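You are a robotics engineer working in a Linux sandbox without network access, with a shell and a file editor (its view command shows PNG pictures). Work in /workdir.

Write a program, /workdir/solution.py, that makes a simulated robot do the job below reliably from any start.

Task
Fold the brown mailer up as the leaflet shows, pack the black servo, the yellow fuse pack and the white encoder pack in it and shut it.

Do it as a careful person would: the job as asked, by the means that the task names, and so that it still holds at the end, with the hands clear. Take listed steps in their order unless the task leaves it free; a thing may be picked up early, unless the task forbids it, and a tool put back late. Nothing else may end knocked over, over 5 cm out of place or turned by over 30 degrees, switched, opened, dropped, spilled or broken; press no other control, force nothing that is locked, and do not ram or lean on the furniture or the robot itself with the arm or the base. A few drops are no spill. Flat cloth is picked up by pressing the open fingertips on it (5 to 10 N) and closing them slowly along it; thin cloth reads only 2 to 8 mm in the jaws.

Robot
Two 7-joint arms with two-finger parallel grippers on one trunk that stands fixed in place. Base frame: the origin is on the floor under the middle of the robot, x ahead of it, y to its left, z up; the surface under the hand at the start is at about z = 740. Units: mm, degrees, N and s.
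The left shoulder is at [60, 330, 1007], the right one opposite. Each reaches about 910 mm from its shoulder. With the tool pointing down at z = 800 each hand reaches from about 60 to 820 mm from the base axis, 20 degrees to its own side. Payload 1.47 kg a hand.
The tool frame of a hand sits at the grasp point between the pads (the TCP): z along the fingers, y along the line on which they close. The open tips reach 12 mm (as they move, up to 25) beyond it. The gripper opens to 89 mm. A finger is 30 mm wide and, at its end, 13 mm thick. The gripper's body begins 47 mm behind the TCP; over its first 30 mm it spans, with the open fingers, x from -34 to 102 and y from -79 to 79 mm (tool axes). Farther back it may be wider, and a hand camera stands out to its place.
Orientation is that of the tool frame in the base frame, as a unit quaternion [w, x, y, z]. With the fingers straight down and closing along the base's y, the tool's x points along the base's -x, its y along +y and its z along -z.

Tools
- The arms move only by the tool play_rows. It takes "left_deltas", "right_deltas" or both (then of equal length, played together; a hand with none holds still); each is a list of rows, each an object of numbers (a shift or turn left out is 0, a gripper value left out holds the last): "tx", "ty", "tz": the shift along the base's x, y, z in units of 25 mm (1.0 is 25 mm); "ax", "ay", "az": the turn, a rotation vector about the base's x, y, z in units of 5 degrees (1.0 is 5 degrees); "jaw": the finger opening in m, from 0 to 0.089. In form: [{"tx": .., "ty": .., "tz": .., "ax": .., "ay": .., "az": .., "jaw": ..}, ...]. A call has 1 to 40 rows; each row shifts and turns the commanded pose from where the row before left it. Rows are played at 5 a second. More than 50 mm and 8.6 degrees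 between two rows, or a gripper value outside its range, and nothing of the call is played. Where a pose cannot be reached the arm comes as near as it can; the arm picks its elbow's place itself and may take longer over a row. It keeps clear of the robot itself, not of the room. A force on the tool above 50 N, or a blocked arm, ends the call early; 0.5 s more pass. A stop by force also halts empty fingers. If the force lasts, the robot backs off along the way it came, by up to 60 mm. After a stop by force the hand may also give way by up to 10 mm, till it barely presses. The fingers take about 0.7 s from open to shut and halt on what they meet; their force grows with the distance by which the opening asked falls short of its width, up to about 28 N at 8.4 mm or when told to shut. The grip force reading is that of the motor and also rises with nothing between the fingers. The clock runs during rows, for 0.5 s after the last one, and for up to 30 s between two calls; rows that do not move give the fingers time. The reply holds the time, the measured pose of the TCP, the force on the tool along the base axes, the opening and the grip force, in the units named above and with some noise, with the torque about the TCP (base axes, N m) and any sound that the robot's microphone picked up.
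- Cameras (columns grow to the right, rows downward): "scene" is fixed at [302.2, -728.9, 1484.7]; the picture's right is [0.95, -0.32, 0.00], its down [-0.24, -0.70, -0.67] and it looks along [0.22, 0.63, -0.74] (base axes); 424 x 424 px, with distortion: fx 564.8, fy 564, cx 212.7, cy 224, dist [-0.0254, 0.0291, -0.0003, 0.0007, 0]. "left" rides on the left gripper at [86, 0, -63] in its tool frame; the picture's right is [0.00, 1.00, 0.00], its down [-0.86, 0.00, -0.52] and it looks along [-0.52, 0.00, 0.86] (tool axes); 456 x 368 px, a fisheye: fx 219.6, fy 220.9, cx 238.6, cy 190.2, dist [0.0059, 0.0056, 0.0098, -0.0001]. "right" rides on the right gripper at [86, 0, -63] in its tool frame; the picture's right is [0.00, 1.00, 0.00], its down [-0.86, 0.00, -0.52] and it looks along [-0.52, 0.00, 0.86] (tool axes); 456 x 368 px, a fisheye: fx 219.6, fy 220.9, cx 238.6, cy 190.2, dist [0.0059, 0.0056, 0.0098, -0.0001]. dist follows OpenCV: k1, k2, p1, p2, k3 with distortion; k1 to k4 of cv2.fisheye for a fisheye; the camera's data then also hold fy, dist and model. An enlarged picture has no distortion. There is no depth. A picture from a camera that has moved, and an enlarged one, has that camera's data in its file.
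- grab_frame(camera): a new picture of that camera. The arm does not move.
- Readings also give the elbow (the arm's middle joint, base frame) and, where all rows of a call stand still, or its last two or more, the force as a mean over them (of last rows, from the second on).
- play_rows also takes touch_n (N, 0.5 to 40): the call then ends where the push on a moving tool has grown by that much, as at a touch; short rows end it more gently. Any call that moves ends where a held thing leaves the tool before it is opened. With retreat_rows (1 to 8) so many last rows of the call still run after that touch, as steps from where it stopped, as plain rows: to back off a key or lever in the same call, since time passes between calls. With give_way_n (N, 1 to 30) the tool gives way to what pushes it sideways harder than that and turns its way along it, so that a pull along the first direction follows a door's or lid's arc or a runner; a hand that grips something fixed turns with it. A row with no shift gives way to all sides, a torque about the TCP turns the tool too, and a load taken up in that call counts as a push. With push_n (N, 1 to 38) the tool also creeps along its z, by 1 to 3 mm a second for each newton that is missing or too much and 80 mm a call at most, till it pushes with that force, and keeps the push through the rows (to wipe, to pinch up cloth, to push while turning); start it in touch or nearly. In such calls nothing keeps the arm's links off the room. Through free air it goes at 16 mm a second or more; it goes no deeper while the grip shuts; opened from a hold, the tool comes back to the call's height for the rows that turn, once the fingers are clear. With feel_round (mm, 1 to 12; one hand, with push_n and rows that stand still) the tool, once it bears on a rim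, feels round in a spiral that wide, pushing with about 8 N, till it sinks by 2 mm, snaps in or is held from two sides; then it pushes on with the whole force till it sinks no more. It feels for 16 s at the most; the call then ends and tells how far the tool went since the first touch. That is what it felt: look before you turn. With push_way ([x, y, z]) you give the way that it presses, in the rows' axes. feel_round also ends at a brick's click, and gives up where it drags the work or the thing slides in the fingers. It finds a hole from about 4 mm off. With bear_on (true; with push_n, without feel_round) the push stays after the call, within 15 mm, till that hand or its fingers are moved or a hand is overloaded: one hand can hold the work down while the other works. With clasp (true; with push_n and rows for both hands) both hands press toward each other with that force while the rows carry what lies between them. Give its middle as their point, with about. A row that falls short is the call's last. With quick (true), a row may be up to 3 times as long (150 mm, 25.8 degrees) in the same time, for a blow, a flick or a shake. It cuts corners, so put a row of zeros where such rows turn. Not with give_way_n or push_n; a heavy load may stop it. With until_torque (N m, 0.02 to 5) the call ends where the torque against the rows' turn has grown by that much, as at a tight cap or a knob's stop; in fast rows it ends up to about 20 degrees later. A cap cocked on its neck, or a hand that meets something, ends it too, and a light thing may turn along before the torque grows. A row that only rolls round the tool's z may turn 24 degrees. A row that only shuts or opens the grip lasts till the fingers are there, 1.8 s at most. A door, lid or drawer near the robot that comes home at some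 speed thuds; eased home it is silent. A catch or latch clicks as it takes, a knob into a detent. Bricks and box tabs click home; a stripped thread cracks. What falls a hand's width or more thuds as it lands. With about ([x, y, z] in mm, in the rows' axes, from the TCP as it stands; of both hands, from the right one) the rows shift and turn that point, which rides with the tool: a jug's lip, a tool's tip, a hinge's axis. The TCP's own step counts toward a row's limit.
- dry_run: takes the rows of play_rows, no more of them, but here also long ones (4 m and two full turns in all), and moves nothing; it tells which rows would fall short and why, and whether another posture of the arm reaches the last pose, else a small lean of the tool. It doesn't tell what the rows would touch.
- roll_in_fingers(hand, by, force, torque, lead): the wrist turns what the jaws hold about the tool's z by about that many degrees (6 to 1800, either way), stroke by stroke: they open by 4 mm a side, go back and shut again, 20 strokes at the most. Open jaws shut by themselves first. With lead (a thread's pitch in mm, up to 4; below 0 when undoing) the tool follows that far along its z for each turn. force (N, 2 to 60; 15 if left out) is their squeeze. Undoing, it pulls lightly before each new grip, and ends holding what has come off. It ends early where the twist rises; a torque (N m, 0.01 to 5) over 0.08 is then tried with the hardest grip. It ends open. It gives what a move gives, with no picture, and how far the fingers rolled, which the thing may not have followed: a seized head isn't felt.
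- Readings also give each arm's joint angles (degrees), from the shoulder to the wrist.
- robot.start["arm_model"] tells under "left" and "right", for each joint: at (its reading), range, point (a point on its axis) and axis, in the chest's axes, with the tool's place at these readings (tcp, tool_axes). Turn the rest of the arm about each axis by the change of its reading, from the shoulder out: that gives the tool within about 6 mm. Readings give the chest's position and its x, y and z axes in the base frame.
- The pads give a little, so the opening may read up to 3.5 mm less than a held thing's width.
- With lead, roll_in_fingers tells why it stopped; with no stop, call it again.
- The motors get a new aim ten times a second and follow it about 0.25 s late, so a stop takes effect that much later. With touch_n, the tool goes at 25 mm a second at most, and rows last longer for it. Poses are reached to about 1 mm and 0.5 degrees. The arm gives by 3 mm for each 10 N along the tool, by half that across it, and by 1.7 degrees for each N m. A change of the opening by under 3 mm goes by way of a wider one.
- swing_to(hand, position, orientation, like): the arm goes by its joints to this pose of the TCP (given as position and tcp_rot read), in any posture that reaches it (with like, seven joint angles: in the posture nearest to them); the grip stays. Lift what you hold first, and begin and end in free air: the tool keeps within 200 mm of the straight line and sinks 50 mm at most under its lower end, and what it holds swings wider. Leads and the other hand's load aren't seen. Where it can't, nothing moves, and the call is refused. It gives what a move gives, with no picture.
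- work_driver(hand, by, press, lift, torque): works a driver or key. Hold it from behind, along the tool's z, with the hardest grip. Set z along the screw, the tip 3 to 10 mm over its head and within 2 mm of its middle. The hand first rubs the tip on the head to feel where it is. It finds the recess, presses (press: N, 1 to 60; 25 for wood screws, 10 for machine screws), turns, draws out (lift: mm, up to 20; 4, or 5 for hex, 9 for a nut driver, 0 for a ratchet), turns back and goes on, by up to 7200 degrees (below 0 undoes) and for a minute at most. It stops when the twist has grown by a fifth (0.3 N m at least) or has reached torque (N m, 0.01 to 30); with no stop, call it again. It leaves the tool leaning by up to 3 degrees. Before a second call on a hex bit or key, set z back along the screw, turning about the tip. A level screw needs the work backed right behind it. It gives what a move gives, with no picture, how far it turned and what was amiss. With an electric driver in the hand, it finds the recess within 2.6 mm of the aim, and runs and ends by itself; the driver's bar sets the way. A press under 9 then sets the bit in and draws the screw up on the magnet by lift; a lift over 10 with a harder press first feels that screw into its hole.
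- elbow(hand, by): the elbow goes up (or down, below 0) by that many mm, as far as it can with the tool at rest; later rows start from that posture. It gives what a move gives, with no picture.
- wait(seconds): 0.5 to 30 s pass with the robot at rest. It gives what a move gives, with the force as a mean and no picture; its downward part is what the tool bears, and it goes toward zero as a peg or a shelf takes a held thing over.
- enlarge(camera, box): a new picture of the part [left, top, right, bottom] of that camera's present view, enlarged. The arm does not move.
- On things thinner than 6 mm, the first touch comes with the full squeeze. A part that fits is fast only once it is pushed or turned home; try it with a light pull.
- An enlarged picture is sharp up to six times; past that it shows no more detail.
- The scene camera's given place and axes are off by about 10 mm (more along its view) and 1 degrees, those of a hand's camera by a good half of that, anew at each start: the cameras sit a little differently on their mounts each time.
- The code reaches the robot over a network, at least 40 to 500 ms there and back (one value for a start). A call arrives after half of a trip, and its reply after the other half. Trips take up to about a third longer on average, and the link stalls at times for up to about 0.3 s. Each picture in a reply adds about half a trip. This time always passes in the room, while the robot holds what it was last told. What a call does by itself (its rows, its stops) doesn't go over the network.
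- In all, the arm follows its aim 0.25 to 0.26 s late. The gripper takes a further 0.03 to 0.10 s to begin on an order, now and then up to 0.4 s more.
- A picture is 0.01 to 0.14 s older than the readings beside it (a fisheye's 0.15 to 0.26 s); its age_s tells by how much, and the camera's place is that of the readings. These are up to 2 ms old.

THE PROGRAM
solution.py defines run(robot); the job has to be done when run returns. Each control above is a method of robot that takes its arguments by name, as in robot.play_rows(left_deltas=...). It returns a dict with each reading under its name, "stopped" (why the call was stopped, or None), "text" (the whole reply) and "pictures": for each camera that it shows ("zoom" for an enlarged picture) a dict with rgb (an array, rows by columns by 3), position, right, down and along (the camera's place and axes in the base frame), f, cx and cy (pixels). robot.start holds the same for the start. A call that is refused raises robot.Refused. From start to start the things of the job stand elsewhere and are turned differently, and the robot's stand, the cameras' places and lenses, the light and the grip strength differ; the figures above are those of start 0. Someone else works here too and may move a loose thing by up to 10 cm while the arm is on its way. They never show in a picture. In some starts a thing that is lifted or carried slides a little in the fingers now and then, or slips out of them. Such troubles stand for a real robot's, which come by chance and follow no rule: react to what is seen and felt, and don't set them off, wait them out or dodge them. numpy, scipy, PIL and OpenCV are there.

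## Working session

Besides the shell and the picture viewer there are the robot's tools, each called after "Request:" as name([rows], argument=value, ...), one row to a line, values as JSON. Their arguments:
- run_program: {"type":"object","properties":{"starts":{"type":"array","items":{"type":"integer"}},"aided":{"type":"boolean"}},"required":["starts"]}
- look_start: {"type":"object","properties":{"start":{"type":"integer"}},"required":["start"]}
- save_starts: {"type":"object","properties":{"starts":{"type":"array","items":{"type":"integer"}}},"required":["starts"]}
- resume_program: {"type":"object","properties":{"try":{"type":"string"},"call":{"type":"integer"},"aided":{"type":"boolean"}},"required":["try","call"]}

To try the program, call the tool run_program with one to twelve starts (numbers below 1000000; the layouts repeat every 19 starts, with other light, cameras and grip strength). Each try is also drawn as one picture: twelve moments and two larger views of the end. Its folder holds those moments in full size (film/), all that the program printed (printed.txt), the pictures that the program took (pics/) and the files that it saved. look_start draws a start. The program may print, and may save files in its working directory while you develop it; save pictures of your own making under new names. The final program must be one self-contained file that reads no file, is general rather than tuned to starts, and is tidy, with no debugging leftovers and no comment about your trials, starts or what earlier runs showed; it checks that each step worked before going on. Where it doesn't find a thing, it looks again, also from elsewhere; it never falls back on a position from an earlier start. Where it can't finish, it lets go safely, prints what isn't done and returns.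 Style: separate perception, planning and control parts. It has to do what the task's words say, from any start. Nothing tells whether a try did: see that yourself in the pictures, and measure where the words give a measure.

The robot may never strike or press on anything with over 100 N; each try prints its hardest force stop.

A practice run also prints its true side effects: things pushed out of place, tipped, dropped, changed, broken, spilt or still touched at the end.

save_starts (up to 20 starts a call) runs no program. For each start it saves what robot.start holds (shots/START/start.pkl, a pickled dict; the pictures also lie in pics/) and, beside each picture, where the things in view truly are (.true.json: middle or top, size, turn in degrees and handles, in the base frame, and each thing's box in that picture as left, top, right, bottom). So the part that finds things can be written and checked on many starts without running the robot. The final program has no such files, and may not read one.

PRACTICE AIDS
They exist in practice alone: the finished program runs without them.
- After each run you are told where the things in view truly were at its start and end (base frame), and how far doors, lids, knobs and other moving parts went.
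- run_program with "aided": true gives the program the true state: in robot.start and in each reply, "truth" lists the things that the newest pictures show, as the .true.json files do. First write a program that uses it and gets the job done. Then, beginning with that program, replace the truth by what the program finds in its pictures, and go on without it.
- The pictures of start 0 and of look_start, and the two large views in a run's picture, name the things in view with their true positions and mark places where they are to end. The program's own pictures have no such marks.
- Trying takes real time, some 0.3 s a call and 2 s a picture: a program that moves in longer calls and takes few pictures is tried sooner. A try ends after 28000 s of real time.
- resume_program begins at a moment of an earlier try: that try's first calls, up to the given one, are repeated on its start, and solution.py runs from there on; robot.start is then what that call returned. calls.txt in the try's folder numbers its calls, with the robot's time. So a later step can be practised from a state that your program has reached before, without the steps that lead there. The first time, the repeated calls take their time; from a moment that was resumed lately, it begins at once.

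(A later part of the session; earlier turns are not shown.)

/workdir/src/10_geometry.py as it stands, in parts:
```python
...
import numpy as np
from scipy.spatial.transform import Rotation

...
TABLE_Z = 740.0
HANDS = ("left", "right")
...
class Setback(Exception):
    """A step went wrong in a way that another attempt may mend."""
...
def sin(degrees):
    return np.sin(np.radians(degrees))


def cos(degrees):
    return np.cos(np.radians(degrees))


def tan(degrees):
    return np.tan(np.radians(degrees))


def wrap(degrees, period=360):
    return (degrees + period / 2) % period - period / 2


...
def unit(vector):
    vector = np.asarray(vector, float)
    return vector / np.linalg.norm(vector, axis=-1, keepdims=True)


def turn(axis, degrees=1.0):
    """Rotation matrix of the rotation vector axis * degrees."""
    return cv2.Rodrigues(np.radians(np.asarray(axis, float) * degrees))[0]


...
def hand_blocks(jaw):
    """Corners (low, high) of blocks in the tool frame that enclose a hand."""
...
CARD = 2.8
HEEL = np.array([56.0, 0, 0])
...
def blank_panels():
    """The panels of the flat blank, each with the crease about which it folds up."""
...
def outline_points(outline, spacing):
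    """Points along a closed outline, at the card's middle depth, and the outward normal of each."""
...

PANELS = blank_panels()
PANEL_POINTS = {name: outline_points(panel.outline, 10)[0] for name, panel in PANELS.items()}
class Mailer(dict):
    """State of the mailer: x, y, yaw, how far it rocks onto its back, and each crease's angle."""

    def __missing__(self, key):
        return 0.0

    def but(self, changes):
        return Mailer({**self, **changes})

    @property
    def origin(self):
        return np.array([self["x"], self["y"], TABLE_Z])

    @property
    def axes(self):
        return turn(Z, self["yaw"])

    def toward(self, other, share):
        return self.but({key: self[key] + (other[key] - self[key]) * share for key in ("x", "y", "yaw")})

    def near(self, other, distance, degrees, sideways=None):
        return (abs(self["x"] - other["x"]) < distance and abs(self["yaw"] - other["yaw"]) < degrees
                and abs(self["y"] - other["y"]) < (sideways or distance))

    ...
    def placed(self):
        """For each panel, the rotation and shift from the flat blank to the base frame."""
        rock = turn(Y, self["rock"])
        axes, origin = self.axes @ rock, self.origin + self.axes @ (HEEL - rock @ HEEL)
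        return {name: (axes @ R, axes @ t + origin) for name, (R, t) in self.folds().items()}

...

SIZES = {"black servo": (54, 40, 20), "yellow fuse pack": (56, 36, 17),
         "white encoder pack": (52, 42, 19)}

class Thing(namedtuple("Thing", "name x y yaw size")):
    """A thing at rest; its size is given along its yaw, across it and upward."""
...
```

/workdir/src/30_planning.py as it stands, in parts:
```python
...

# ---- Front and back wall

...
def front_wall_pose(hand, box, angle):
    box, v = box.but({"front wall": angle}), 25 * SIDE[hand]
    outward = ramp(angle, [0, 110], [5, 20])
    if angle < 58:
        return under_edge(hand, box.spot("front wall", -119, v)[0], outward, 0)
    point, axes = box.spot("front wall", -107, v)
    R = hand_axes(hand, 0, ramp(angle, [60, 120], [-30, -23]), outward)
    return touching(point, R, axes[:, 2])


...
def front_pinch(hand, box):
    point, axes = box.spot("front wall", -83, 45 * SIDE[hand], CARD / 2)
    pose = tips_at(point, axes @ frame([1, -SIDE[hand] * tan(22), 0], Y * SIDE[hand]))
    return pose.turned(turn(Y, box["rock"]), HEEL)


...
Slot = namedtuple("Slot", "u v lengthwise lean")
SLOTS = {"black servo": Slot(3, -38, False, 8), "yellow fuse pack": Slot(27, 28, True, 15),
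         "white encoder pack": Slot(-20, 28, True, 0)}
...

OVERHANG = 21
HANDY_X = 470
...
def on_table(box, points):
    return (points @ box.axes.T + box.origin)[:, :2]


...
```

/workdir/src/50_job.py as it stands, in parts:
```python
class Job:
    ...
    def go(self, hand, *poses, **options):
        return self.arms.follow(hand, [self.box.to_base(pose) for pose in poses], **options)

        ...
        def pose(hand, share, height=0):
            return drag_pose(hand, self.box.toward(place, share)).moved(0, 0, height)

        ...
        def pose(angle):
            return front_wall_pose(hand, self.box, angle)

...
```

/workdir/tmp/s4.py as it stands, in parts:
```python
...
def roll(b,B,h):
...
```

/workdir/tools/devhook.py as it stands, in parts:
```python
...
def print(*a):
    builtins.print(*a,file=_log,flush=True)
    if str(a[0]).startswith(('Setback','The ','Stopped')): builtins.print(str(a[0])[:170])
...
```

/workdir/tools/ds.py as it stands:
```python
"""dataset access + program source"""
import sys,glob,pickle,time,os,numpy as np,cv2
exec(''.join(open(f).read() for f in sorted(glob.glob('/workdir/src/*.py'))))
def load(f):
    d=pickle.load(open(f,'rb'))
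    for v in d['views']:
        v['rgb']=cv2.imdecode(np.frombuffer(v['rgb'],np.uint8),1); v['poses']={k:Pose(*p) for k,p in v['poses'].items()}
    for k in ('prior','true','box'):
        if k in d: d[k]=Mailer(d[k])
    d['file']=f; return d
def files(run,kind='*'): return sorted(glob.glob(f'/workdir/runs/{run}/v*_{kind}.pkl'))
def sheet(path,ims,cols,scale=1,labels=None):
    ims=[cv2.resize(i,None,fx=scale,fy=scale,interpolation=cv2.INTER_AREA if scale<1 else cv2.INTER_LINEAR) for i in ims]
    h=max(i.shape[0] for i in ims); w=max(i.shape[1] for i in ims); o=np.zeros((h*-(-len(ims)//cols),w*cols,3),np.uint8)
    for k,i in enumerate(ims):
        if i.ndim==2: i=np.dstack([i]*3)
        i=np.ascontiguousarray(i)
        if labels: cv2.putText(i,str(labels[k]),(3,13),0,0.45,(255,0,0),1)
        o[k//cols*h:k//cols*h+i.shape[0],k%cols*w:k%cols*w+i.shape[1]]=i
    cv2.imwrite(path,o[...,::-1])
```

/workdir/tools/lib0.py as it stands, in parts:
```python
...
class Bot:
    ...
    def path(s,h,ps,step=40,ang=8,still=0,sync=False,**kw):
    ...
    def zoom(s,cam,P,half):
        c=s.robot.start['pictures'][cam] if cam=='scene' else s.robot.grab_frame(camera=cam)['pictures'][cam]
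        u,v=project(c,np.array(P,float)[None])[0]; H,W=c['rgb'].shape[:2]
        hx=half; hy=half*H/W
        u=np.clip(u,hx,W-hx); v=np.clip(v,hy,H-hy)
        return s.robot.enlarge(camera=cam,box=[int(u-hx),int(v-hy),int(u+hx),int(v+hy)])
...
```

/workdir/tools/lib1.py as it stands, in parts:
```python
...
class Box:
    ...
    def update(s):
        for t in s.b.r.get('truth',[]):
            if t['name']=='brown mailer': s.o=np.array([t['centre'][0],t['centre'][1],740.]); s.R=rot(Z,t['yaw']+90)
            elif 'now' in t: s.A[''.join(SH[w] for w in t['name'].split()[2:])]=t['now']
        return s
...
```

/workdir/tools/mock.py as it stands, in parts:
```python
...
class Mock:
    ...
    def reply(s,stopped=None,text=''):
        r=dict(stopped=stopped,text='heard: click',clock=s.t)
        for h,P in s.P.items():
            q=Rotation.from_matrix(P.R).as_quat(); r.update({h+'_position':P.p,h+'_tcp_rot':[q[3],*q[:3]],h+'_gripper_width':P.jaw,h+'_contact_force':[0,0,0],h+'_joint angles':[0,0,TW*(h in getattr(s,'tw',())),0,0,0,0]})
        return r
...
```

View /tmp/a.png

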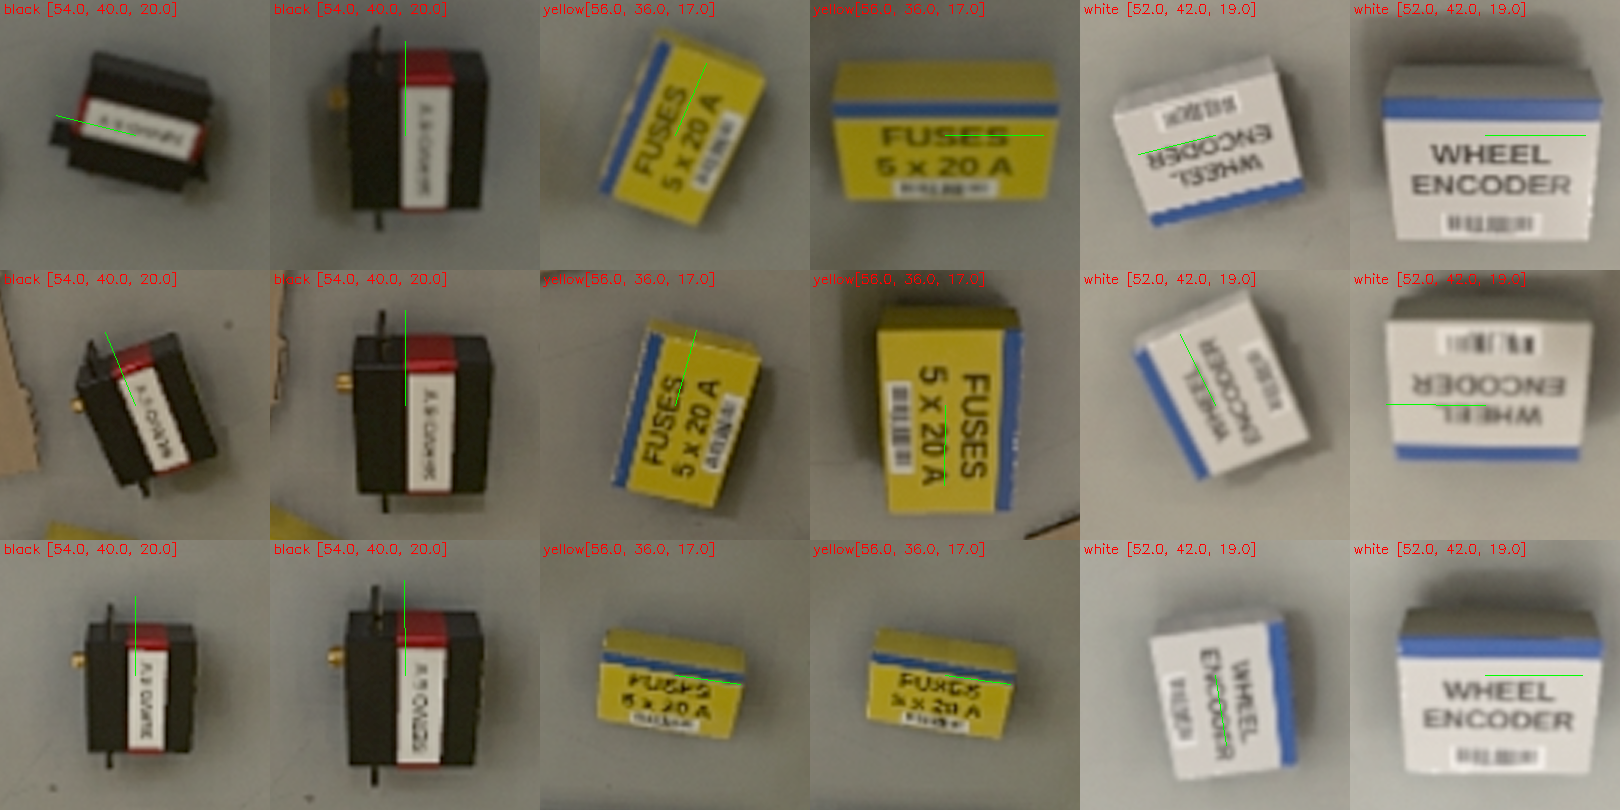

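View /tmp/b.png

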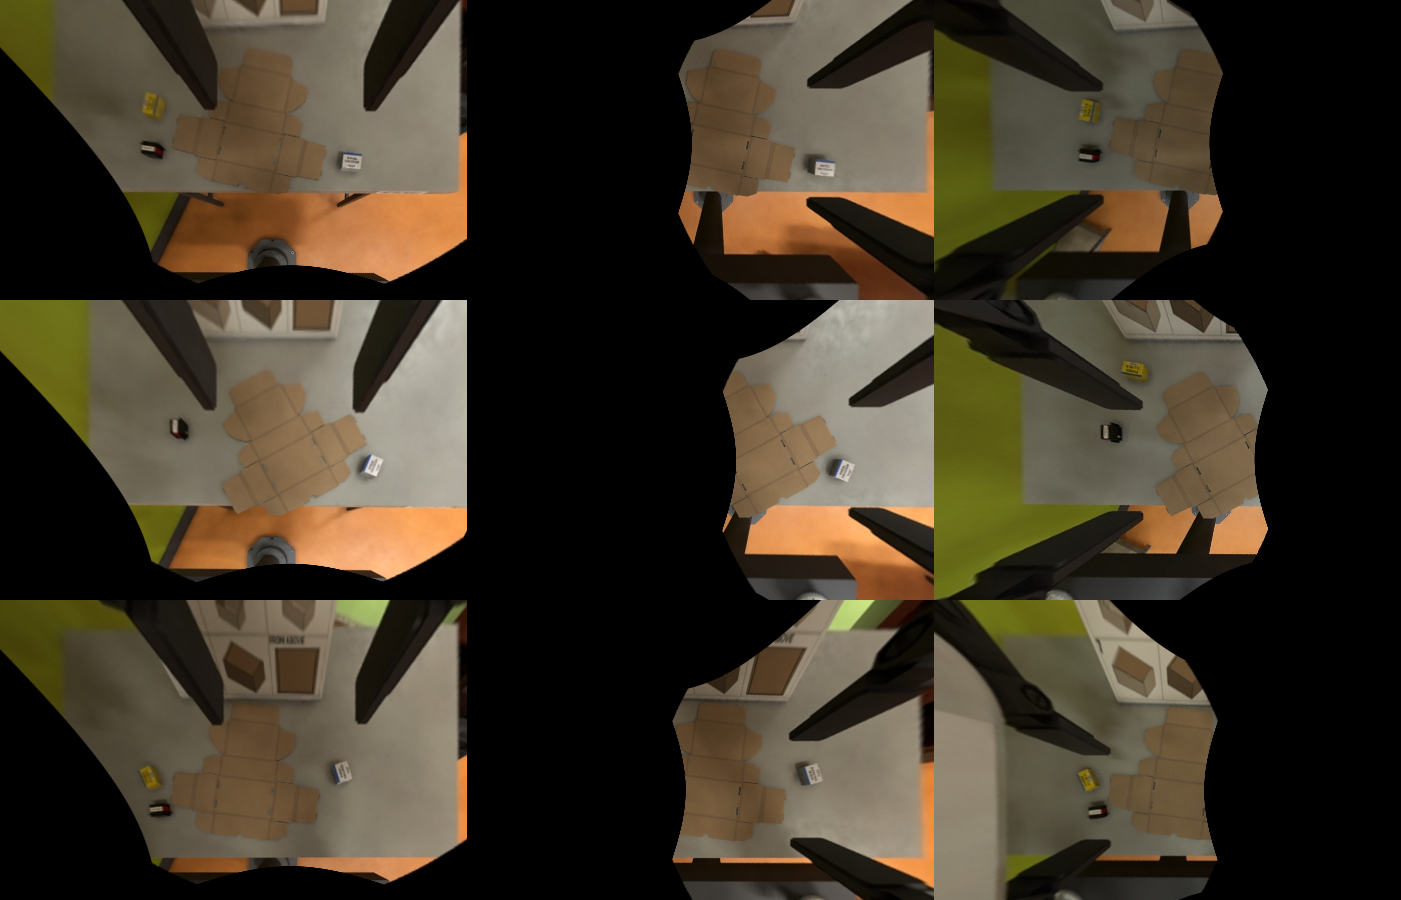

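```bash
cd /workdir && cat > src/20_perception.py <<'EOF'


# =============================================================================================
# Perception
# =============================================================================================

def soft(values, middle, width):
    """-1 well under the middle, +1 well over it."""
    return np.clip((values - middle) / width, -1, 1)


def sample(image, pixels):
    pixels = pixels.astype(np.float32)
    return cv2.remap(image.astype(np.float32), pixels[..., 0], pixels[..., 1], cv2.INTER_LINEAR)


def fill(mask, pixels):
    return cv2.fillPoly(mask, [np.int32(pixels * 16)], 1, shift=4)


def climb(score, start, steps):
    """Pattern search for the highest score near a start."""
    best = np.array(start, float)
    top = score(best)
    for moves in (np.vstack([np.diag(steps), -np.diag(steps)]) / k for k in (1, 2, 4, 8)):
        for _ in range(12):
            value, k = max((score(best + move), k) for k, move in enumerate(moves))
            if value <= top:
                break
            best, top = best + moves[k], value
    return top, tuple(best)


class Table(namedtuple("Table", "edge slope far left right")):
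    """The table's top: the line of its front edge, and how far it is free."""

    def edge_at(self, y):
        return self.edge + self.slope * y

    @property
    def edge_yaw(self):
        return -np.degrees(np.arctan(self.slope))

    def holds(self, spots, margin=0):
        x, y = spots[..., 0], spots[..., 1]
        return ((x > self.edge_at(y) + margin) & (x < self.far - margin)
                & (y > self.right + margin) & (y < self.left - margin))


class View:
    """A hand camera's picture, and the place from which it was taken."""

    COARSE = 4
    FIELD = np.radians(60)

    def __init__(self, hand, picture, poses):
        self.hand, self.poses = hand, poses
        self.given_place = np.array(picture["position"], float)
        self.given_axes = np.column_stack([picture[key] for key in ("right", "down", "along")])
        self.focal = np.array([picture["f"], picture["fy"]])
        self.middle = np.array([picture["cx"], picture["cy"]])
        self.lens = [*picture["dist"][::-1], 1]
        red, self.light, blue = cv2.split(
            cv2.GaussianBlur(picture["rgb"].astype(np.float32), (0, 0), 0.7) + 2)
        self.tints = np.log(red / self.light), np.log(self.light / blue)

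    def mount(self, correction):
        self.place = self.given_place + self.given_axes @ correction[:3]
        self.axes = self.given_axes @ turn(correction[3:])

    def project(self, points):
        local = (points - self.place) @ self.axes
        across = np.maximum(np.hypot(local[..., 0], local[..., 1]), 1e-6)
        angle = np.minimum(np.arctan2(across, local[..., 2]), 1.9)
        stretch = angle * np.polyval(self.lens, angle ** 2) / across
        return local[..., :2] * stretch[..., None] * self.focal + self.middle

    def rays(self, pixels):
        flat = (pixels - self.middle) / self.focal
        across = np.maximum(np.linalg.norm(flat, axis=-1, keepdims=True), 1e-6)
        angles = np.linspace(0, 1.6, 80)
        angle = np.interp(across, angles * np.polyval(self.lens, angles ** 2), angles)
        return np.concatenate([flat / across * np.sin(angle), np.cos(angle)], -1) @ self.axes.T

    def on_level(self, pixels, height=0):
        """Where the pixels' rays meet the level at a height over the table."""
        rays = self.rays(pixels)
        return self.place + rays * (TABLE_Z + height - self.place[2]) / np.minimum(rays[..., 2:], -1e-6)

    def hits_hand(self, rays, pose):
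        low, high = hand_blocks(pose.jaw)
        start, ways = (self.place - pose.p) @ pose.R, (rays @ pose.R)[..., None, :] + 1e-9
        first, last = (low - 2 - start) / ways, (high + 2 - start) / ways
        enters, leaves = np.minimum(first, last).max(-1), np.maximum(first, last).min(-1)
        return ((enters < leaves) & (enters > 15)).any(-1)

    def prepare(self, correction, white, table):
        """Works out which pixels tell something, and how much each speaks for card."""
        def enlarged(mask):
            return cv2.resize(np.float32(mask), self.light.shape[::-1]) > 0.9

        self.mount(correction)
        rows, columns = np.array(self.light.shape) // self.COARSE
        pixels = (np.dstack(np.meshgrid(range(columns), range(rows))) + 0.5) * self.COARSE - 0.5
        rays = self.rays(pixels)
        hidden = np.any([self.hits_hand(rays, pose) for pose in self.poses.values()], axis=0)
        self.usable = enlarged((rays @ self.axes[:, 2] > np.cos(self.FIELD)) & ~hidden)
        self.on_table = enlarged(table.holds(self.on_level(pixels)) if table else np.zeros_like(hidden))
        self.red, self.yellow = self.tints[0] - white[0], self.tints[1] - white[1]
        card = soft(self.red - 0.1 * np.clip(self.yellow, 0, 0.6), 0.075, 0.05)
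        card = np.where(self.on_table, card, np.minimum(0.4 * soft(-self.red, -0.35, 0.05), card))
        self.card = card * self.usable * ((self.yellow < 1) | (card < 0))
        self.coarse_card = cv2.resize(self.card, (columns, rows), interpolation=cv2.INTER_AREA)

    def coarse(self, pixels):
        return (pixels + 0.5) / self.COARSE - 0.5


# ---- Fitting the mailer's model to pictures

class Outlines:
    """Points of all panels, so that they can be placed and drawn in one go."""

    def __init__(self, points):
        self.points = np.vstack(points)
        self.panel = np.repeat(range(len(points)), list(map(len, points)))
        self.breaks = np.cumsum(list(map(len, points)))[:-1]

    def placed(self, box):
        R, t = map(np.array, zip(*box.placed().values()))
        return np.einsum("nij,nj->ni", R[self.panel], self.points) + t[self.panel]

    def drawn(self, pixels, shape):
        mask = np.zeros(shape, np.uint8)
        for polygon in np.split(pixels, self.breaks):
            fill(mask, polygon)
        return mask


RIMS = Outlines([rim_points(panel.outline, 25) for panel in PANELS.values()])
EDGES = [Outlines([outline_points(panel.outline, 7)[0] + shift(outline_points(panel.outline, 7)[1])
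                   for panel in PANELS.values()])
         for shift in (lambda n: -Z * CARD / 2, lambda n: Z * CARD / 2,
                       lambda n: np.cross(n, Z) - Z * CARD / 2)]


def cover(views, points):
    """How much of what looks like card the mailer covers, with its rims at these points."""
    return sum(float(view.coarse_card[RIMS.drawn(view.coarse(view.project(points)),
                                                 view.coarse_card.shape) > 0].sum()) for view in views)


class Silhouette:
    """Points of the mailer's outline in one view, each matched with a nearby edge of card."""

    def __init__(self, view, box, reach):
        self.view = view
        points = [edges.placed(box) for edges in EDGES]
        outer, inner, beside = map(view.project, points)
        normal = unit((beside - outer)[:, ::-1] * [1, -1] + 1e-9)
        index, normal = np.tile(np.arange(len(outer)), 2), np.vstack([normal, -normal])
        face = ((inner - outer)[index] * normal).sum(1) > 0
        pixel = np.where(face[:, None], inner[index], outer[index])
        scale = np.hypot(1, view.focal[0] / np.linalg.norm(points[0] - view.place, axis=1))[index]

        def at(image, steps):
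            return sample(image, pixel[:, None] + (normal * scale[:, None])[:, None]
                          * np.reshape(steps, (1, -1, 1)))

        covered = RIMS.drawn(view.project(RIMS.placed(box)), view.light.shape)
        keep = (at(covered, [1.5, 3]).max(1) < 0.5) & (at(view.usable, [-2, 3]).min(1) > 0.5)
        if not keep.any():
            keep[0] = True
        self.index, self.face = index[keep], face[keep]
        pixel, normal, scale = pixel[keep], normal[keep], scale[keep]
        steps = np.arange(-reach - 2, reach + 2.1, 0.5)
        red = at(np.clip(view.red, -0.1, 0.3), steps)
        means = sum(red[:, k:len(steps) - 3 + k] for k in range(4)) / 4
        drop = (means[:, :-5] - means[:, 5:]) * (at(view.usable, steps[8:]) > 0.5)
        merit = np.maximum(drop, 0) * np.exp(-(steps[4:-4] / reach) ** 2 / 2)
        peak = merit * (np.abs(steps[4:-4] - steps[4:-4][merit.argmax(1), None]) < 1.1)
        peak = np.maximum(peak - 0.7 * merit.max(1, keepdims=True), 0) + 1e-12
        self.offset = peak @ steps[4:-4] / peak.sum(1)
        self.on_table = at(view.on_table, [3])[:, 0] > 0.5
        over_floor = ~self.on_table & (at(view.red, steps).max(1) > 0.35)
        self.weight = np.clip((drop.max(1) - 0.03) / 0.06, 0, 1) * ~over_floor
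        self.target, self.gauge = pixel + normal * (self.offset * scale)[:, None], normal / scale[:, None]

    def misses(self, outer, inner):
        points = np.where(self.face[:, None], inner[self.index], outer[self.index])
        return ((self.view.project(points) - self.target) * self.gauge).sum(1)

    def tally(self):
        """How many points should show against the table, and how many of them do."""
        return self.on_table.sum(), (self.on_table & (self.weight > 0.4) & (np.abs(self.offset) < 1.8)).sum()


def refine(views, box, leeway, mounts=None):
    """Fits the values named in leeway, and the cameras' mounts if given, to the edges of card."""
    sigma = np.array([*leeway.values()] + ([6] * 3 + [0.7] * 3) * 2 * bool(mounts))
    change = np.zeros(len(sigma))

    def changed(by):
        if mounts:
            mounts.update(zip(HANDS, by[len(leeway):].reshape(2, 6)))
            for view in views:
                view.mount(mounts[view.hand])
        return box.but({key: box[key] + float(value) for key, value in zip(leeway, by)})

    def misses(by):
        state = changed(by)
        faces = [edges.placed(state) for edges in EDGES[:2]]
        return np.concatenate([outline.misses(*faces) for outline in outlines])

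    for reach in (10, 10, 7, 5, 4, 3):
        outlines = [Silhouette(view, changed(change), reach) for view in views]
        weight = np.concatenate([outline.weight for outline in outlines]) / 3
        miss, step = misses(change), np.zeros(len(sigma))
        slopes = np.column_stack([(misses(change + d) - miss) / 0.1 for d in np.eye(len(sigma)) * 0.1])
        for _ in range(5):
            weighted = slopes.T * weight / (1 + ((miss + slopes @ step) * 4 / reach) ** 2)
            step = -np.linalg.solve(weighted @ slopes + np.diag(sigma ** -2.0),
                                    weighted @ miss + change / sigma ** 2)
        change += step
    return changed(change)


def agreement(views, box):
    """The share of the mailer's outline that the pictures bear out."""
    due, found = np.sum([Silhouette(view, box, 4).tally() for view in views], axis=0)
    return found / (due + 5)


def search(views, box, reach, degrees):
    """The few places around the given one at which the mailer covers most card."""
    rims = (RIMS.placed(box) - box.origin) @ box.axes

    def score(place):
        return cover(views, rims @ turn(Z, place[2]).T + [*place[:2], TABLE_Z])

    shifts = np.arange(-reach, reach + 1, 20)
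    places = [(box["x"] + x, box["y"] + y, box["yaw"] + yaw) for x in shifts for y in shifts
              for yaw in range(-degrees, degrees + 1, 10)]
    found = sorted(climb(score, place, [10, 10, 5]) for place in sorted(places, key=score)[-8:])
    boxes = []
    for _, place in reversed(found):
        other = box.but(dict(zip(("x", "y", "yaw"), place)))
        if not any(other.near(known, 8, 4) for known in boxes):
            boxes.append(other)
    return boxes[:3]


def scan(views, box, creases):
    """Tries each of the creases through its range; a change has to be borne out clearly."""
    for crease in creases:
        angles = {"front wall": (0, 111), "back wall": (0, 101), "lid": (0, 111)}.get(crease, (-15, 121))
        choices = [box] + [box.but({crease: angle}) for angle in range(*angles, 5)]
        if crease == "rocked":
            choices = [box, box.but({crease: 1 - box[crease]})]
        scores = [cover(views, RIMS.placed(choice)) - 0.25 * abs(choice[crease] - box[crease])
                  for choice in choices]
        if max(scores) > scores[0] + 6:
            box = choices[int(np.argmax(scores))]
    return box


# ---- The things to pack

def thing_colours(view, name):
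    """For each pixel, how much it speaks for the thing's body, and for its stripe or label."""
    def closed(evidence):
        return cv2.morphologyEx(evidence.astype(np.float32), cv2.MORPH_CLOSE, np.ones((5, 5)))

    small = cv2.resize(np.where(view.usable, view.light, np.median(view.light[view.usable])), None,
                       fx=0.25, fy=0.25, interpolation=cv2.INTER_AREA)
    light = view.light / cv2.resize(cv2.medianBlur(np.uint8(np.minimum(small, 255)), 35),
                                    view.light.shape[::-1])
    blue = soft(-view.yellow, 0.3, 0.15)
    if name == "black servo":
        mark = np.maximum(np.minimum(soft(light, 0.8, 0.2), soft(-view.red, -0.12, 0.05)),
                          soft(view.red, 0.7, 0.2))
        body = np.maximum(soft(-light, -0.5, 0.12), soft(view.red, 0.7, 0.2))
    elif name == "yellow fuse pack":
        mark, body = blue, np.maximum(blue, soft(view.yellow, 0.8, 0.25))
    else:
        mark = blue
        body = np.maximum(blue, np.minimum(soft(light, 1.17, 0.1), soft(-view.yellow, -0.2, 0.1)))
    return closed(body) * view.usable, mark * view.usable


def thing_score(view, body, mark, name, place, size):
    """How well a block of this size at this place matches the colours, from -1 to 1."""
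    def pixels(across, height):
        corners = [(u * size[0] / 2, v, height) for u, v in zip((-1, 1, 1, -1), np.repeat(across, 2))]
        return view.project(np.array(corners) @ turn(Z, place[2]).T + [*place[:2], TABLE_Z])

    sides = -size[1] / 2, size[1] / 2
    top, foot = pixels(sides, size[2]), pixels(sides, 0)
    low = np.clip(np.vstack([top, foot]).min(0), 0, np.array(body.shape[::-1]) - 2).astype(int)
    part = np.s_[low[1]:low[1] + 130, low[0]:low[0] + 130]
    hull = cv2.convexHull(np.float32(np.vstack([top, foot])))[:, 0]
    stripe = pixels((-6, 6) if name == "black servo" else (sides[1] - 5, sides[1]), size[2])
    in_top, in_hull, in_stripe = (fill(np.zeros(body[part].shape, np.uint8), polygon - low) > 0
                                  for polygon in (top, hull, stripe))
    total = (body[part][in_top & ~in_stripe].sum() + 2 * mark[part][in_stripe].sum()
             + np.maximum(body[part][in_hull & ~in_top], -0.1).sum() * 0.7)
    return total / (cv2.contourArea(np.float32(top)) + 30)


def thing_matches(view, name, sizes):
    """Fits the thing to each blob of its colours on the table."""
    body, mark = thing_colours(view, name)
    blobs = cv2.morphologyEx(np.uint8((body > 0) & view.on_table), cv2.MORPH_OPEN, np.ones((3, 3)))
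    _, _, stats, middles = cv2.connectedComponentsWithStats(blobs)
    for k, size in itertools.product(1 + np.argsort(-stats[1:, cv2.CC_STAT_AREA])[:5], sizes):
        def score(place):
            return thing_score(view, body, mark, name, place, size)

        spot = view.on_level(middles[k], size[2] * 0.7)
        starts = sorted(((*spot[:2], yaw) for yaw in range(0, 360, 15)), key=score)[-3:]
        value, place = max(climb(score, start, [5, 5, 8]) for start in starts)
        yield value, np.linalg.norm(spot - view.place), Thing(name, *place, size)


class Eyes:
    """Takes pictures with the hand cameras and finds the table, the mailer and the things."""

    GROUND = np.dstack(np.meshgrid(np.arange(180, 1050, 3.0), np.arange(-750, 751, 3.0), indexing="ij")
                       + (np.full((290, 501), TABLE_Z),))

    def __init__(self, robot, arms):
        self.robot, self.arms = robot, arms
        self.mounts = {hand: np.zeros(6) for hand in HANDS}
        self.whites = {hand: np.zeros(2) for hand in HANDS}
        self.table = None

    def views(self, hands):
        poses = {hand: self.arms.pose(hand) for hand in HANDS}
        return self.prepared([View(hand, self.robot.grab_frame(camera=hand)["pictures"][hand], poses)
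                              for hand in hands])

    def prepared(self, views):
        for view in views:
            view.prepare(self.mounts[view.hand], self.whites[view.hand], self.table)
        return views

    def from_above(self, views, image):
        """A map of the table's level: the mean of what the views see there, or NaN."""
        pixels = [view.project(self.GROUND) for view in views]
        seen = [sample(view.usable, p) > 0.9 for view, p in zip(views, pixels)]
        total = sum(sample(image(view), p) * s for view, p, s in zip(views, pixels, seen))
        return np.where(sum(seen) > 0, total / np.maximum(sum(seen), 1), np.nan)

    def find_blank(self, views):
        """Takes the table's grey as white, then finds the flat blank as the largest piece of card."""
        ahead = (np.abs(self.GROUND[..., 0] - 570) < 120) & (np.abs(self.GROUND[..., 1]) < 450)
        for view in views:
            self.whites[view.hand] = [np.nanpercentile(self.from_above([view], lambda v: v.tints[k])[ahead], 30)
                                      for k in range(2)]
        self.table = None
        card = self.from_above(self.prepared(views), lambda view: view.card) > 0.2
        count, _, stats, middles = cv2.connectedComponentsWithStats(cv2.erode(np.uint8(card), np.ones((9, 9))))
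        if count < 2:
            raise Setback("the blank isn't to be seen")
        column, row = middles[1 + stats[1:, cv2.CC_STAT_AREA].argmax()].astype(int)
        x, y, _ = self.GROUND[row, column]
        box = search(views, Mailer(x=x - 45, y=y, yaw=0), 80, 70)[0]
        return refine(views, box, {"x": 20, "y": 20, "yaw": 10})

    def calibrate(self, views, box):
        """Finds how the cameras sit, from the blank as seen with the hands turned two ways."""
        for _ in range(2):
            box = refine(views, box, {"x": 20, "y": 20, "yaw": 10}, self.mounts)
        self.table = self.find_table(self.prepared(views), box)
        if min(agreement([view], box) for view in self.prepared(views)) < 0.6:
            raise Setback("the pictures of the blank don't agree")
        return box

    def find_table(self, views, box):
        def grey(view):
            return np.minimum(soft(-np.abs(view.red), -0.11, 0.04), soft(-view.yellow, -0.4, 0.1))

        def bound(profile, start, way):
            ends = np.flatnonzero(~(profile[start::way] > 0.55))
            return start + way * (ends[0] if len(ends) else len(profile[start::way]) - 1)

        xs, ys = self.GROUND[:, 0, 0], self.GROUND[0, :, 1]
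        blank = RIMS.drawn((RIMS.placed(box)[:, 1::-1] - [ys[0], xs[0]]) / 3, self.GROUND.shape[:2])
        free = cv2.dilate(blank, np.ones((7, 7))) == 0
        over = np.where(free, self.from_above([view for view in views if view.place[2] < 1030], grey), np.nan)
        rise = np.nan_to_num(np.roll(over, -2, axis=0) - np.roll(over, 2, axis=0))
        rise[xs > box["x"]] = 0

        def along_edge(line):
            rows = (line[0] + ys * tan(line[1]) - xs[0]) / 3
            return float(sample(rise, np.dstack([np.arange(len(ys)), rows])).sum())

        lines = itertools.product(np.arange(xs[0], box["x"], 3), range(-6, 7))
        strength, (edge, angle) = climb(along_edge, max(lines, key=along_edge), [2, 0.5])
        if strength < 60:
            raise Setback("the table's edge isn't to be seen")
        top = np.where(free, self.from_above(views, grey), np.nan)
        seen, row = ~np.isnan(top), int((box["x"] - xs[0]) / 3)
        band, strip = (xs > edge + 30) & (xs < edge + 330), np.abs(ys) < 150
        across = (np.nansum(top[band], axis=0) + 10) / (seen[band].sum(0) + 10)
        ahead = (np.nansum(top[:, strip], axis=1) + 25) / (seen[:, strip].sum(1) + 25)
        sides = [ys[bound(cv2.medianBlur(np.float32(across), 5)[:, 0] + 0.45, len(ys) // 2, way)] for way in (1, -1)]
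        return Table(edge, tan(angle), xs[bound(ahead, row + 80, 1)] - 25, *sides)

    def track(self, box, loose):
        """The mailer's state now, given what is expected and which creases may be far from it."""
        def fitted(start):
            start = scan(views, start, loose * min(len(loose), 2))
            leeway = {"x": 10, "y": 10, "yaw": 5}
            leeway.update({crease: 1.5 for crease in SPRINGY if start[crease]})
            leeway.update({crease: 8 for crease in loose if crease != "rocked"})
            found = refine(views, start, leeway)
            return agreement(views, found), found

        views = self.views(HANDS)
        share, found = fitted(box)
        if share < 0.75:
            starts = [box] + [box.but({"rocked": 1 - box["rocked"]})] * ("rocked" in loose and box["back wall"] > 0)
            fits = [fitted(other) for start in starts for other in search(views, start, 120, 30)]
            share, found = max([(share + 0.05, found)] + fits, key=lambda fit: fit[0])
        if share < 0.5:
            raise Setback("the mailer isn't to be made out")
        return found

    def find_thing(self, name, views, tumbled=False):
        """The thing on the table, as the nearest view that shows it well has it, or None."""
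        a, b, c = BODIES[name]
        sizes = [(a, b, c)] + [(a, c, b), (b, c, a)] * tumbled
        matches = [(min(value, 0.9) - distance / 2000, value, thing) for view in views
                   for value, distance, thing in thing_matches(view, name, sizes) if value > 0.45]
        return max(matches)[2] if matches else None
EOF
python3 - <<'EOF'
def sub(f,a,b,n=1):
    s=open(f).read(); assert s.count(a)>=1 and (n==0 or s.count(a)==n),(f,a,s.count(a)); open(f,'w').write(s.replace(a,b))
G='/workdir/src/10_geometry.py'; P='/workdir/src/30_planning.py'; J='/workdir/src/50_job.py'
sub(G,'''PANELS = blank_panels()''','''def rim_points(outline, spacing):
    """The corners of an outline and points between them, at the card's middle depth."""
    corners = np.array([(u, v, CARD / 2) for u, v in outline])
    return np.vstack([np.linspace(a, b, int(np.linalg.norm(b - a) / spacing) + 1, endpoint=False)
                      for a, b in zip(corners, np.roll(corners, -1, axis=0))])


PANELS = blank_panels()
SPRINGY = ["front wall", "back wall", "lid", "tuck flap"] + [
    f"{hand} {name}" for hand in HANDS for name in ("front ear", "back ear", "lid wing")]''')
sub(G,'''"""State of the mailer: x, y, yaw, how far it rocks onto its back, and each crease's angle."""''','''"""State of the mailer: x, y, yaw, each crease's angle, and whether it has rocked onto its lid."""''')
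sub(G,'''    def toward(self''','''    @property
    def rock(self):
        return turn(Y, self["rocked"] * self["back wall"])

    def toward(self''')
sub(G,'''        rock = turn(Y, self["rock"])
        axes, origin = self.axes @ rock, self.origin + self.axes @ (HEEL - rock @ HEEL)''','''        axes, origin = self.axes @ self.rock, self.origin + self.axes @ (HEEL - self.rock @ HEEL)''')
sub(G,'''SIZES = {"black servo": (54, 40, 20),''','''BODIES = {"black servo": (40, 36, 20),''')
sub(G,'''         "white encoder pack": (52, 42, 19)}''','''          "white encoder pack": (52, 42, 19)}''')
sub(P,'''turn(Y, box["rock"])''','box.rock')
sub(J,'"rock"','"rocked"',0)
sub(J,'SIZES','BODIES',0)
EOF
cat >> tools/ds.py <<'EOF'
SHORT=lambda n:''.join({'left':'L','right':'R','lid':'lid','tuck':'tuck','flap':'','wall':'w','wing':'g'}.get(w,w[0]) for w in n.split())
def brief(b): return '(%.1f,%.1f,%.1f) '%(b['x'],b['y'],b['yaw'])+' '.join('%s=%.0f'%(SHORT(k),v) for k,v in b.items() if k not in('x','y','yaw') and abs(v)>0.6)
def mkviews(d): return [View(v['hand'],v,v['poses']) for v in d['views']]
def fixrock(b):
    b=Mailer(b)
    if 'rock' in b: b['rocked']=float(b.pop('rock')>12)
    return b
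class DE(Eyes):
    def __init__(s): Eyes.__init__(s,None,None)
    def views(s,hands): return s.prepared(s.cur)
RUNS=[os.path.basename(os.path.dirname(f)) for f in sorted(glob.glob('/workdir/runs/*/v002_calib.pkl'))]
def eyes_for(run):
    E=DE(); d=load(files(run,'calib')[0]); V=E.prepared(mkviews(d)); b0=E.find_blank(V[:2]); b=E.calibrate(E.prepared(V),b0); return E,V,b0,b,d
def overlay(v,box,rgb):
    im=cv2.resize(np.uint8(255*(rgb/255)**0.7),None,fx=2,fy=2); im[~cv2.resize(np.uint8(v.usable),None,fx=2,fy=2).astype(bool),2]=160
    for p in np.split(v.project(RIMS.placed(box)),RIMS.breaks): cv2.polylines(im,[np.int32((p*2+0.5)*16)],True,(0,255,255),1,cv2.LINE_AA,4)
    s=Silhouette(v,box,4)
    for p,w,o,t in zip(s.target,s.weight,s.offset,s.on_table): cv2.circle(im,tuple(np.int32(p*2+1).tolist()),2,(0,255,0) if w>0.4 and abs(o)<1.8 else (255,0,0) if t else (255,255,0),-1)
    return im
EOF
cat > /tmp/t1.py <<'EOF'
exec(open('/workdir/tools/ds.py').read())
for run in RUNS:
    t=time.time()
    try: E,V,b0,b,d=eyes_for(run)
    except Setback as e: print(run,e); continue
    T=d['true']; e=lambda b:np.round([b[k]-T[k] for k in('x','y','yaw')],1)
    o=''
    for n in BODIES:
        th=E.find_thing(n,V); tt=d['all'].get(n)
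        o+=' '+(str(th and 'found') if not(th and tt) else '%.0f,%.0f,%.0f'%(th.x-tt['centre'][0],th.y-tt['centre'][1],wrap(th.yaw-tt['yaw'],180)))
    print(run,e(b0),e(b),'ag',[round(float(agreement([v],b)),2) for v in V],'T',np.round(E.table._replace(slope=E.table.edge_yaw)).astype(int),o,'%.0fs'%(time.time()-t))
EOF
python3 /tmp/t1.py
```

```text
048_start0 [ 0.6  1.2 -0.1] [ 1.5 -0.7  0.4] ag [0.97, 0.98, 0.96, 0.96] T [ 235    0  740  480 -714]  -4,4,2 2,0,0 -6,-23,10 8s
050_start1 [-1.7  0.5 -1. ] [ 0.7  0.5 -0. ] ag [0.97, 0.98, 0.96, 0.97] T [ 382    0  893  579 -621]  -4,-1,0 None 423,306,-72 9s
050_start11 [-4.  -1.5  0.4] [-1.9  0.4 -0.2] ag [0.98, 0.97, 0.97, 0.96] T [ 231    0  731  525 -666]  3,2,-4 -1,-2,1 -215,300,27 9s
050_start15 [ 7.1  1.3 -0.5] [ 0.8 -0.1  0.1] ag [0.97, 0.96, 0.95, 0.95] T [ 384    0  734  426 -750]  3,2,4 None 179,-249,75 9s
050_start16 [2.  2.2 0.3] [ 0.3  1.  -0. ] ag [0.98, 0.98, 0.96, 0.97] T [ 282    0  806  480 -717]  -7,1,1 None -195,370,-67 9s
050_start18 [ 1.3 -5.5 -0.5] [ 0.1 -0.1  0.1] ag [0.97, 0.97, 0.97, 0.96] T [ 331    0  878  480 -717]  -3,4,1 6,-0,-5 305,83,-5 9s
050_start3 [-4.4 -2.7 -0.6] [-1.2  0.5 -0.1] ag [0.97, 0.98, 0.97, 0.96] T [ 282    0  800  480 -714]  2,-4,0 -2,-3,-12 311,542,48 8s
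050_start5 [ 0.8 -2.1  0.1] [-0.1 -1.2  0. ] ag [0.96, 0.97, 0.97, 0.97] T [ 333    0  866  429 -750]  1,5,1 None 51,-115,61 10s
050_start7 [ 0.8 -2.6  0.3] [-1.1 -0.8 -0. ] ag [0.96, 0.97, 0.97, 0.96] T [ 432    0  953  528 -669]  -4,6,-2 None -53,39,12 10s
052_start15 [ 7.2  1.5 -0.5] [ 0.8 -0.   0. ] ag [0.97, 0.97, 0.96, 0.96] T [ 384    0  914  429 -750]  -1,4,-2 None 211,156,48 9s
052_start16 [2.  1.5 0.3] [ 0.   0.6 -0. ] ag [0.98, 0.97, 0.96, 0.97] T [ 282    0  806  480 -714]  -6,1,0 None 274,433,61 10s
052_start18 [ 1.5 -5.4 -0.5] [-0.   0.1  0.2] ag [0.97, 0.98, 0.97, 0.97] T [ 332    0  881  480 -717]  -3,4,0 5,1,2 308,79,6 7s
052_start2 [-8.5 -6.3 -0.9] [-0.4  0.  -0.2] ag [0.96, 0.96, 0.96, 0.95] T [ 282    0  800  576 -615]  4,-4,-6 None -92,-2,-41 6s
052_start3 [-4.6 -2.6 -0.4] [-1.2  0.3 -0.2] ag [0.97, 0.98, 0.97, 0.96] T [ 279    0  800  480 -714]  3,-5,0 -1,-5,-3 309,539,44 7s
052_start7 [ 0.9 -2.3  0.3] [-0.9 -0.9 -0.1] ag [0.97, 0.96, 0.97, 0.96] T [ 432    0  953  528 -669]  -5,-2,0 None -3,-3,0 6s
052_start8 [ 9.3  0.2 -0. ] [ 0.  -0.  -0.1] ag [0.94, 0.97, 0.96, 0.94] T [ 381    0  887  480 -720]  0,-5,1 None 144,-139,-46 6s
```

```bash
cd /workdir && cat > tools/mkcache.py <<'EOF'
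exec(open('/workdir/tools/ds.py').read())
C={}
for run in RUNS:
    E,V,b0,b,d=eyes_for(run); C[run]=(E.mounts,E.whites,tuple(E.table))
    print(run,np.round(E.table).astype(int),end='; ')
pickle.dump(C,open('/workdir/tools/cache.pkl','wb'))
EOF
cat >> tools/ds.py <<'EOF'
def cached(run):
    m,w,t=pickle.load(open('/workdir/tools/cache.pkl','rb'))[run]; E=DE(); E.mounts,E.whites,E.table=m,w,Table(*t); return E
EOF
python3 - <<'EOF'
def sub(f,a,b,n=1):
    s=open(f).read(); assert s.count(a)>=1 and (n==0 or s.count(a)==n),(f,a,s.count(a)); open(f,'w').write(s.replace(a,b))
F='/workdir/src/20_perception.py'
sub(F,'''        def bound(profile, start, way):
            ends = np.flatnonzero(~(profile[start::way] > 0.55))
            return start + way * (ends[0] if len(ends) else len(profile[start::way]) - 1)
''','''        def bound(profile, start, way, least):
            profile = median_filter(profile, 51, mode="nearest")[start::way]
            return start + way * np.append(np.flatnonzero(profile < least), len(profile) - 1)[0]
''')
sub(F,'''        sides = [ys[bound(cv2.medianBlur(np.float32(across), 5)[:, 0] + 0.45, len(ys) // 2, way)] for way in (1, -1)]
        return Table(edge, tan(angle), xs[bound(ahead, row + 80, 1)] - 25, *sides)''','''        sides = [ys[bound(across, len(ys) // 2, way, 0.1)] for way in (1, -1)]
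        return Table(edge, tan(angle), xs[bound(ahead, row + 80, 1, 0.7)] - 50, *sides)''')
sub('/workdir/src/10_geometry.py','from scipy.spatial','from scipy.ndimage import median_filter\nfrom scipy.spatial')
sub('/workdir/src/30_planning.py','OVERHANG = 21','OVERHANG = 24')
EOF
python3 tools/mkcache.py; cat > /tmp/t2.py <<'EOF'
exec(open('/workdir/tools/ds.py').read())
ims=[]
for run,k in (('052_start16',3),('052_start16',2),('052_start8',2),('052_start8',0)):
    E=cached(run); d=load(files(run,'calib')[0]); v=E.prepared(mkviews(d))[k]; im=d['views'][k]['rgb'].copy(); im[~v.usable,2]=150; im[v.usable&~v.on_table,0]=255; ims.append(im)
    for n in list(BODIES)[1:]:
        b,m=thing_colours(v,n); ims.append(np.uint8(np.dstack([b,b,np.maximum(b,m)])*127+128)//np.uint8([1,1,1])); ims[-1][m>0]=(255,0,0)
        print(run,k,n,[(round(float(a),2),round(t.x),round(t.y)) for a,_,t in thing_matches(v,n,[BODIES[n]])],d['all'][n]['centre'])
sheet('/tmp/a.png',ims,3,0.9)
EOF
python3 /tmp/t2.py
```

```text
048_start0 [ 235    0  703  480 -714]; 050_start1 [ 382    0  856  579 -621]; 050_start11 [ 231    0  697  525 -666]; 050_start15 [ 384    0  874  426 -750]; 050_start16 [ 282    0  769  480 -717]; 050_start18 [ 331    0  838  480 -717]; 050_start3 [ 282    0  763  480 -714]; 050_start5 [ 333    0  829  429 -750]; 050_start7 [ 432    0  919  528 -669]; 052_start15 [ 384    0  877  429 -750]; 052_start16 [ 282    0  769  480 -714]; 052_start18 [ 332    0  841  480 -717]; 052_start2 [ 282    0  763  576 -615]; 052_start3 [ 279    0  766  480 -714]; 052_start7 [ 432    0  919  528 -669]; 052_start8 [ 381    0  853  480 -720]; 052_start16 3 yellow fuse pack [(0.21, 508, 246), (0.19, 508, 241), (-0.96, 421, 251)] [505.0, 242.0, 748.0]
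052_start16 3 white encoder pack [(0.56, 320, 42), (-0.83, 418, 267)] [513.0, -372.0, 749.0]
052_start16 2 yellow fuse pack [] [505.0, 242.0, 748.0]
052_start16 2 white encoder pack [(-1.14, 483, -308), (0.8, 316, 16), (0.57, 748, -304), (0.22, 325, -232), (-0.0, 512, -374)] [513.0, -372.0, 749.0]
052_start8 2 yellow fuse pack [(-0.9, 523, -491)] [745.0, 184.0, 748.0]
052_start8 2 white encoder pack [(1.26, 685, -616), (0.81, 419, -641), (0.1, 541, -483), (-0.71, 514, -300), (-0.73, 686, -200)] [541.0, -477.0, 749.0]
052_start8 0 yellow fuse pack [(0.14, 744, 185)] [745.0, 184.0, 748.0]
052_start8 0 white encoder pack [(0.7, 586, -346), (-0.41, 391, 107), (-0.25, 519, 60)] [541.0, -477.0, 749.0]
```

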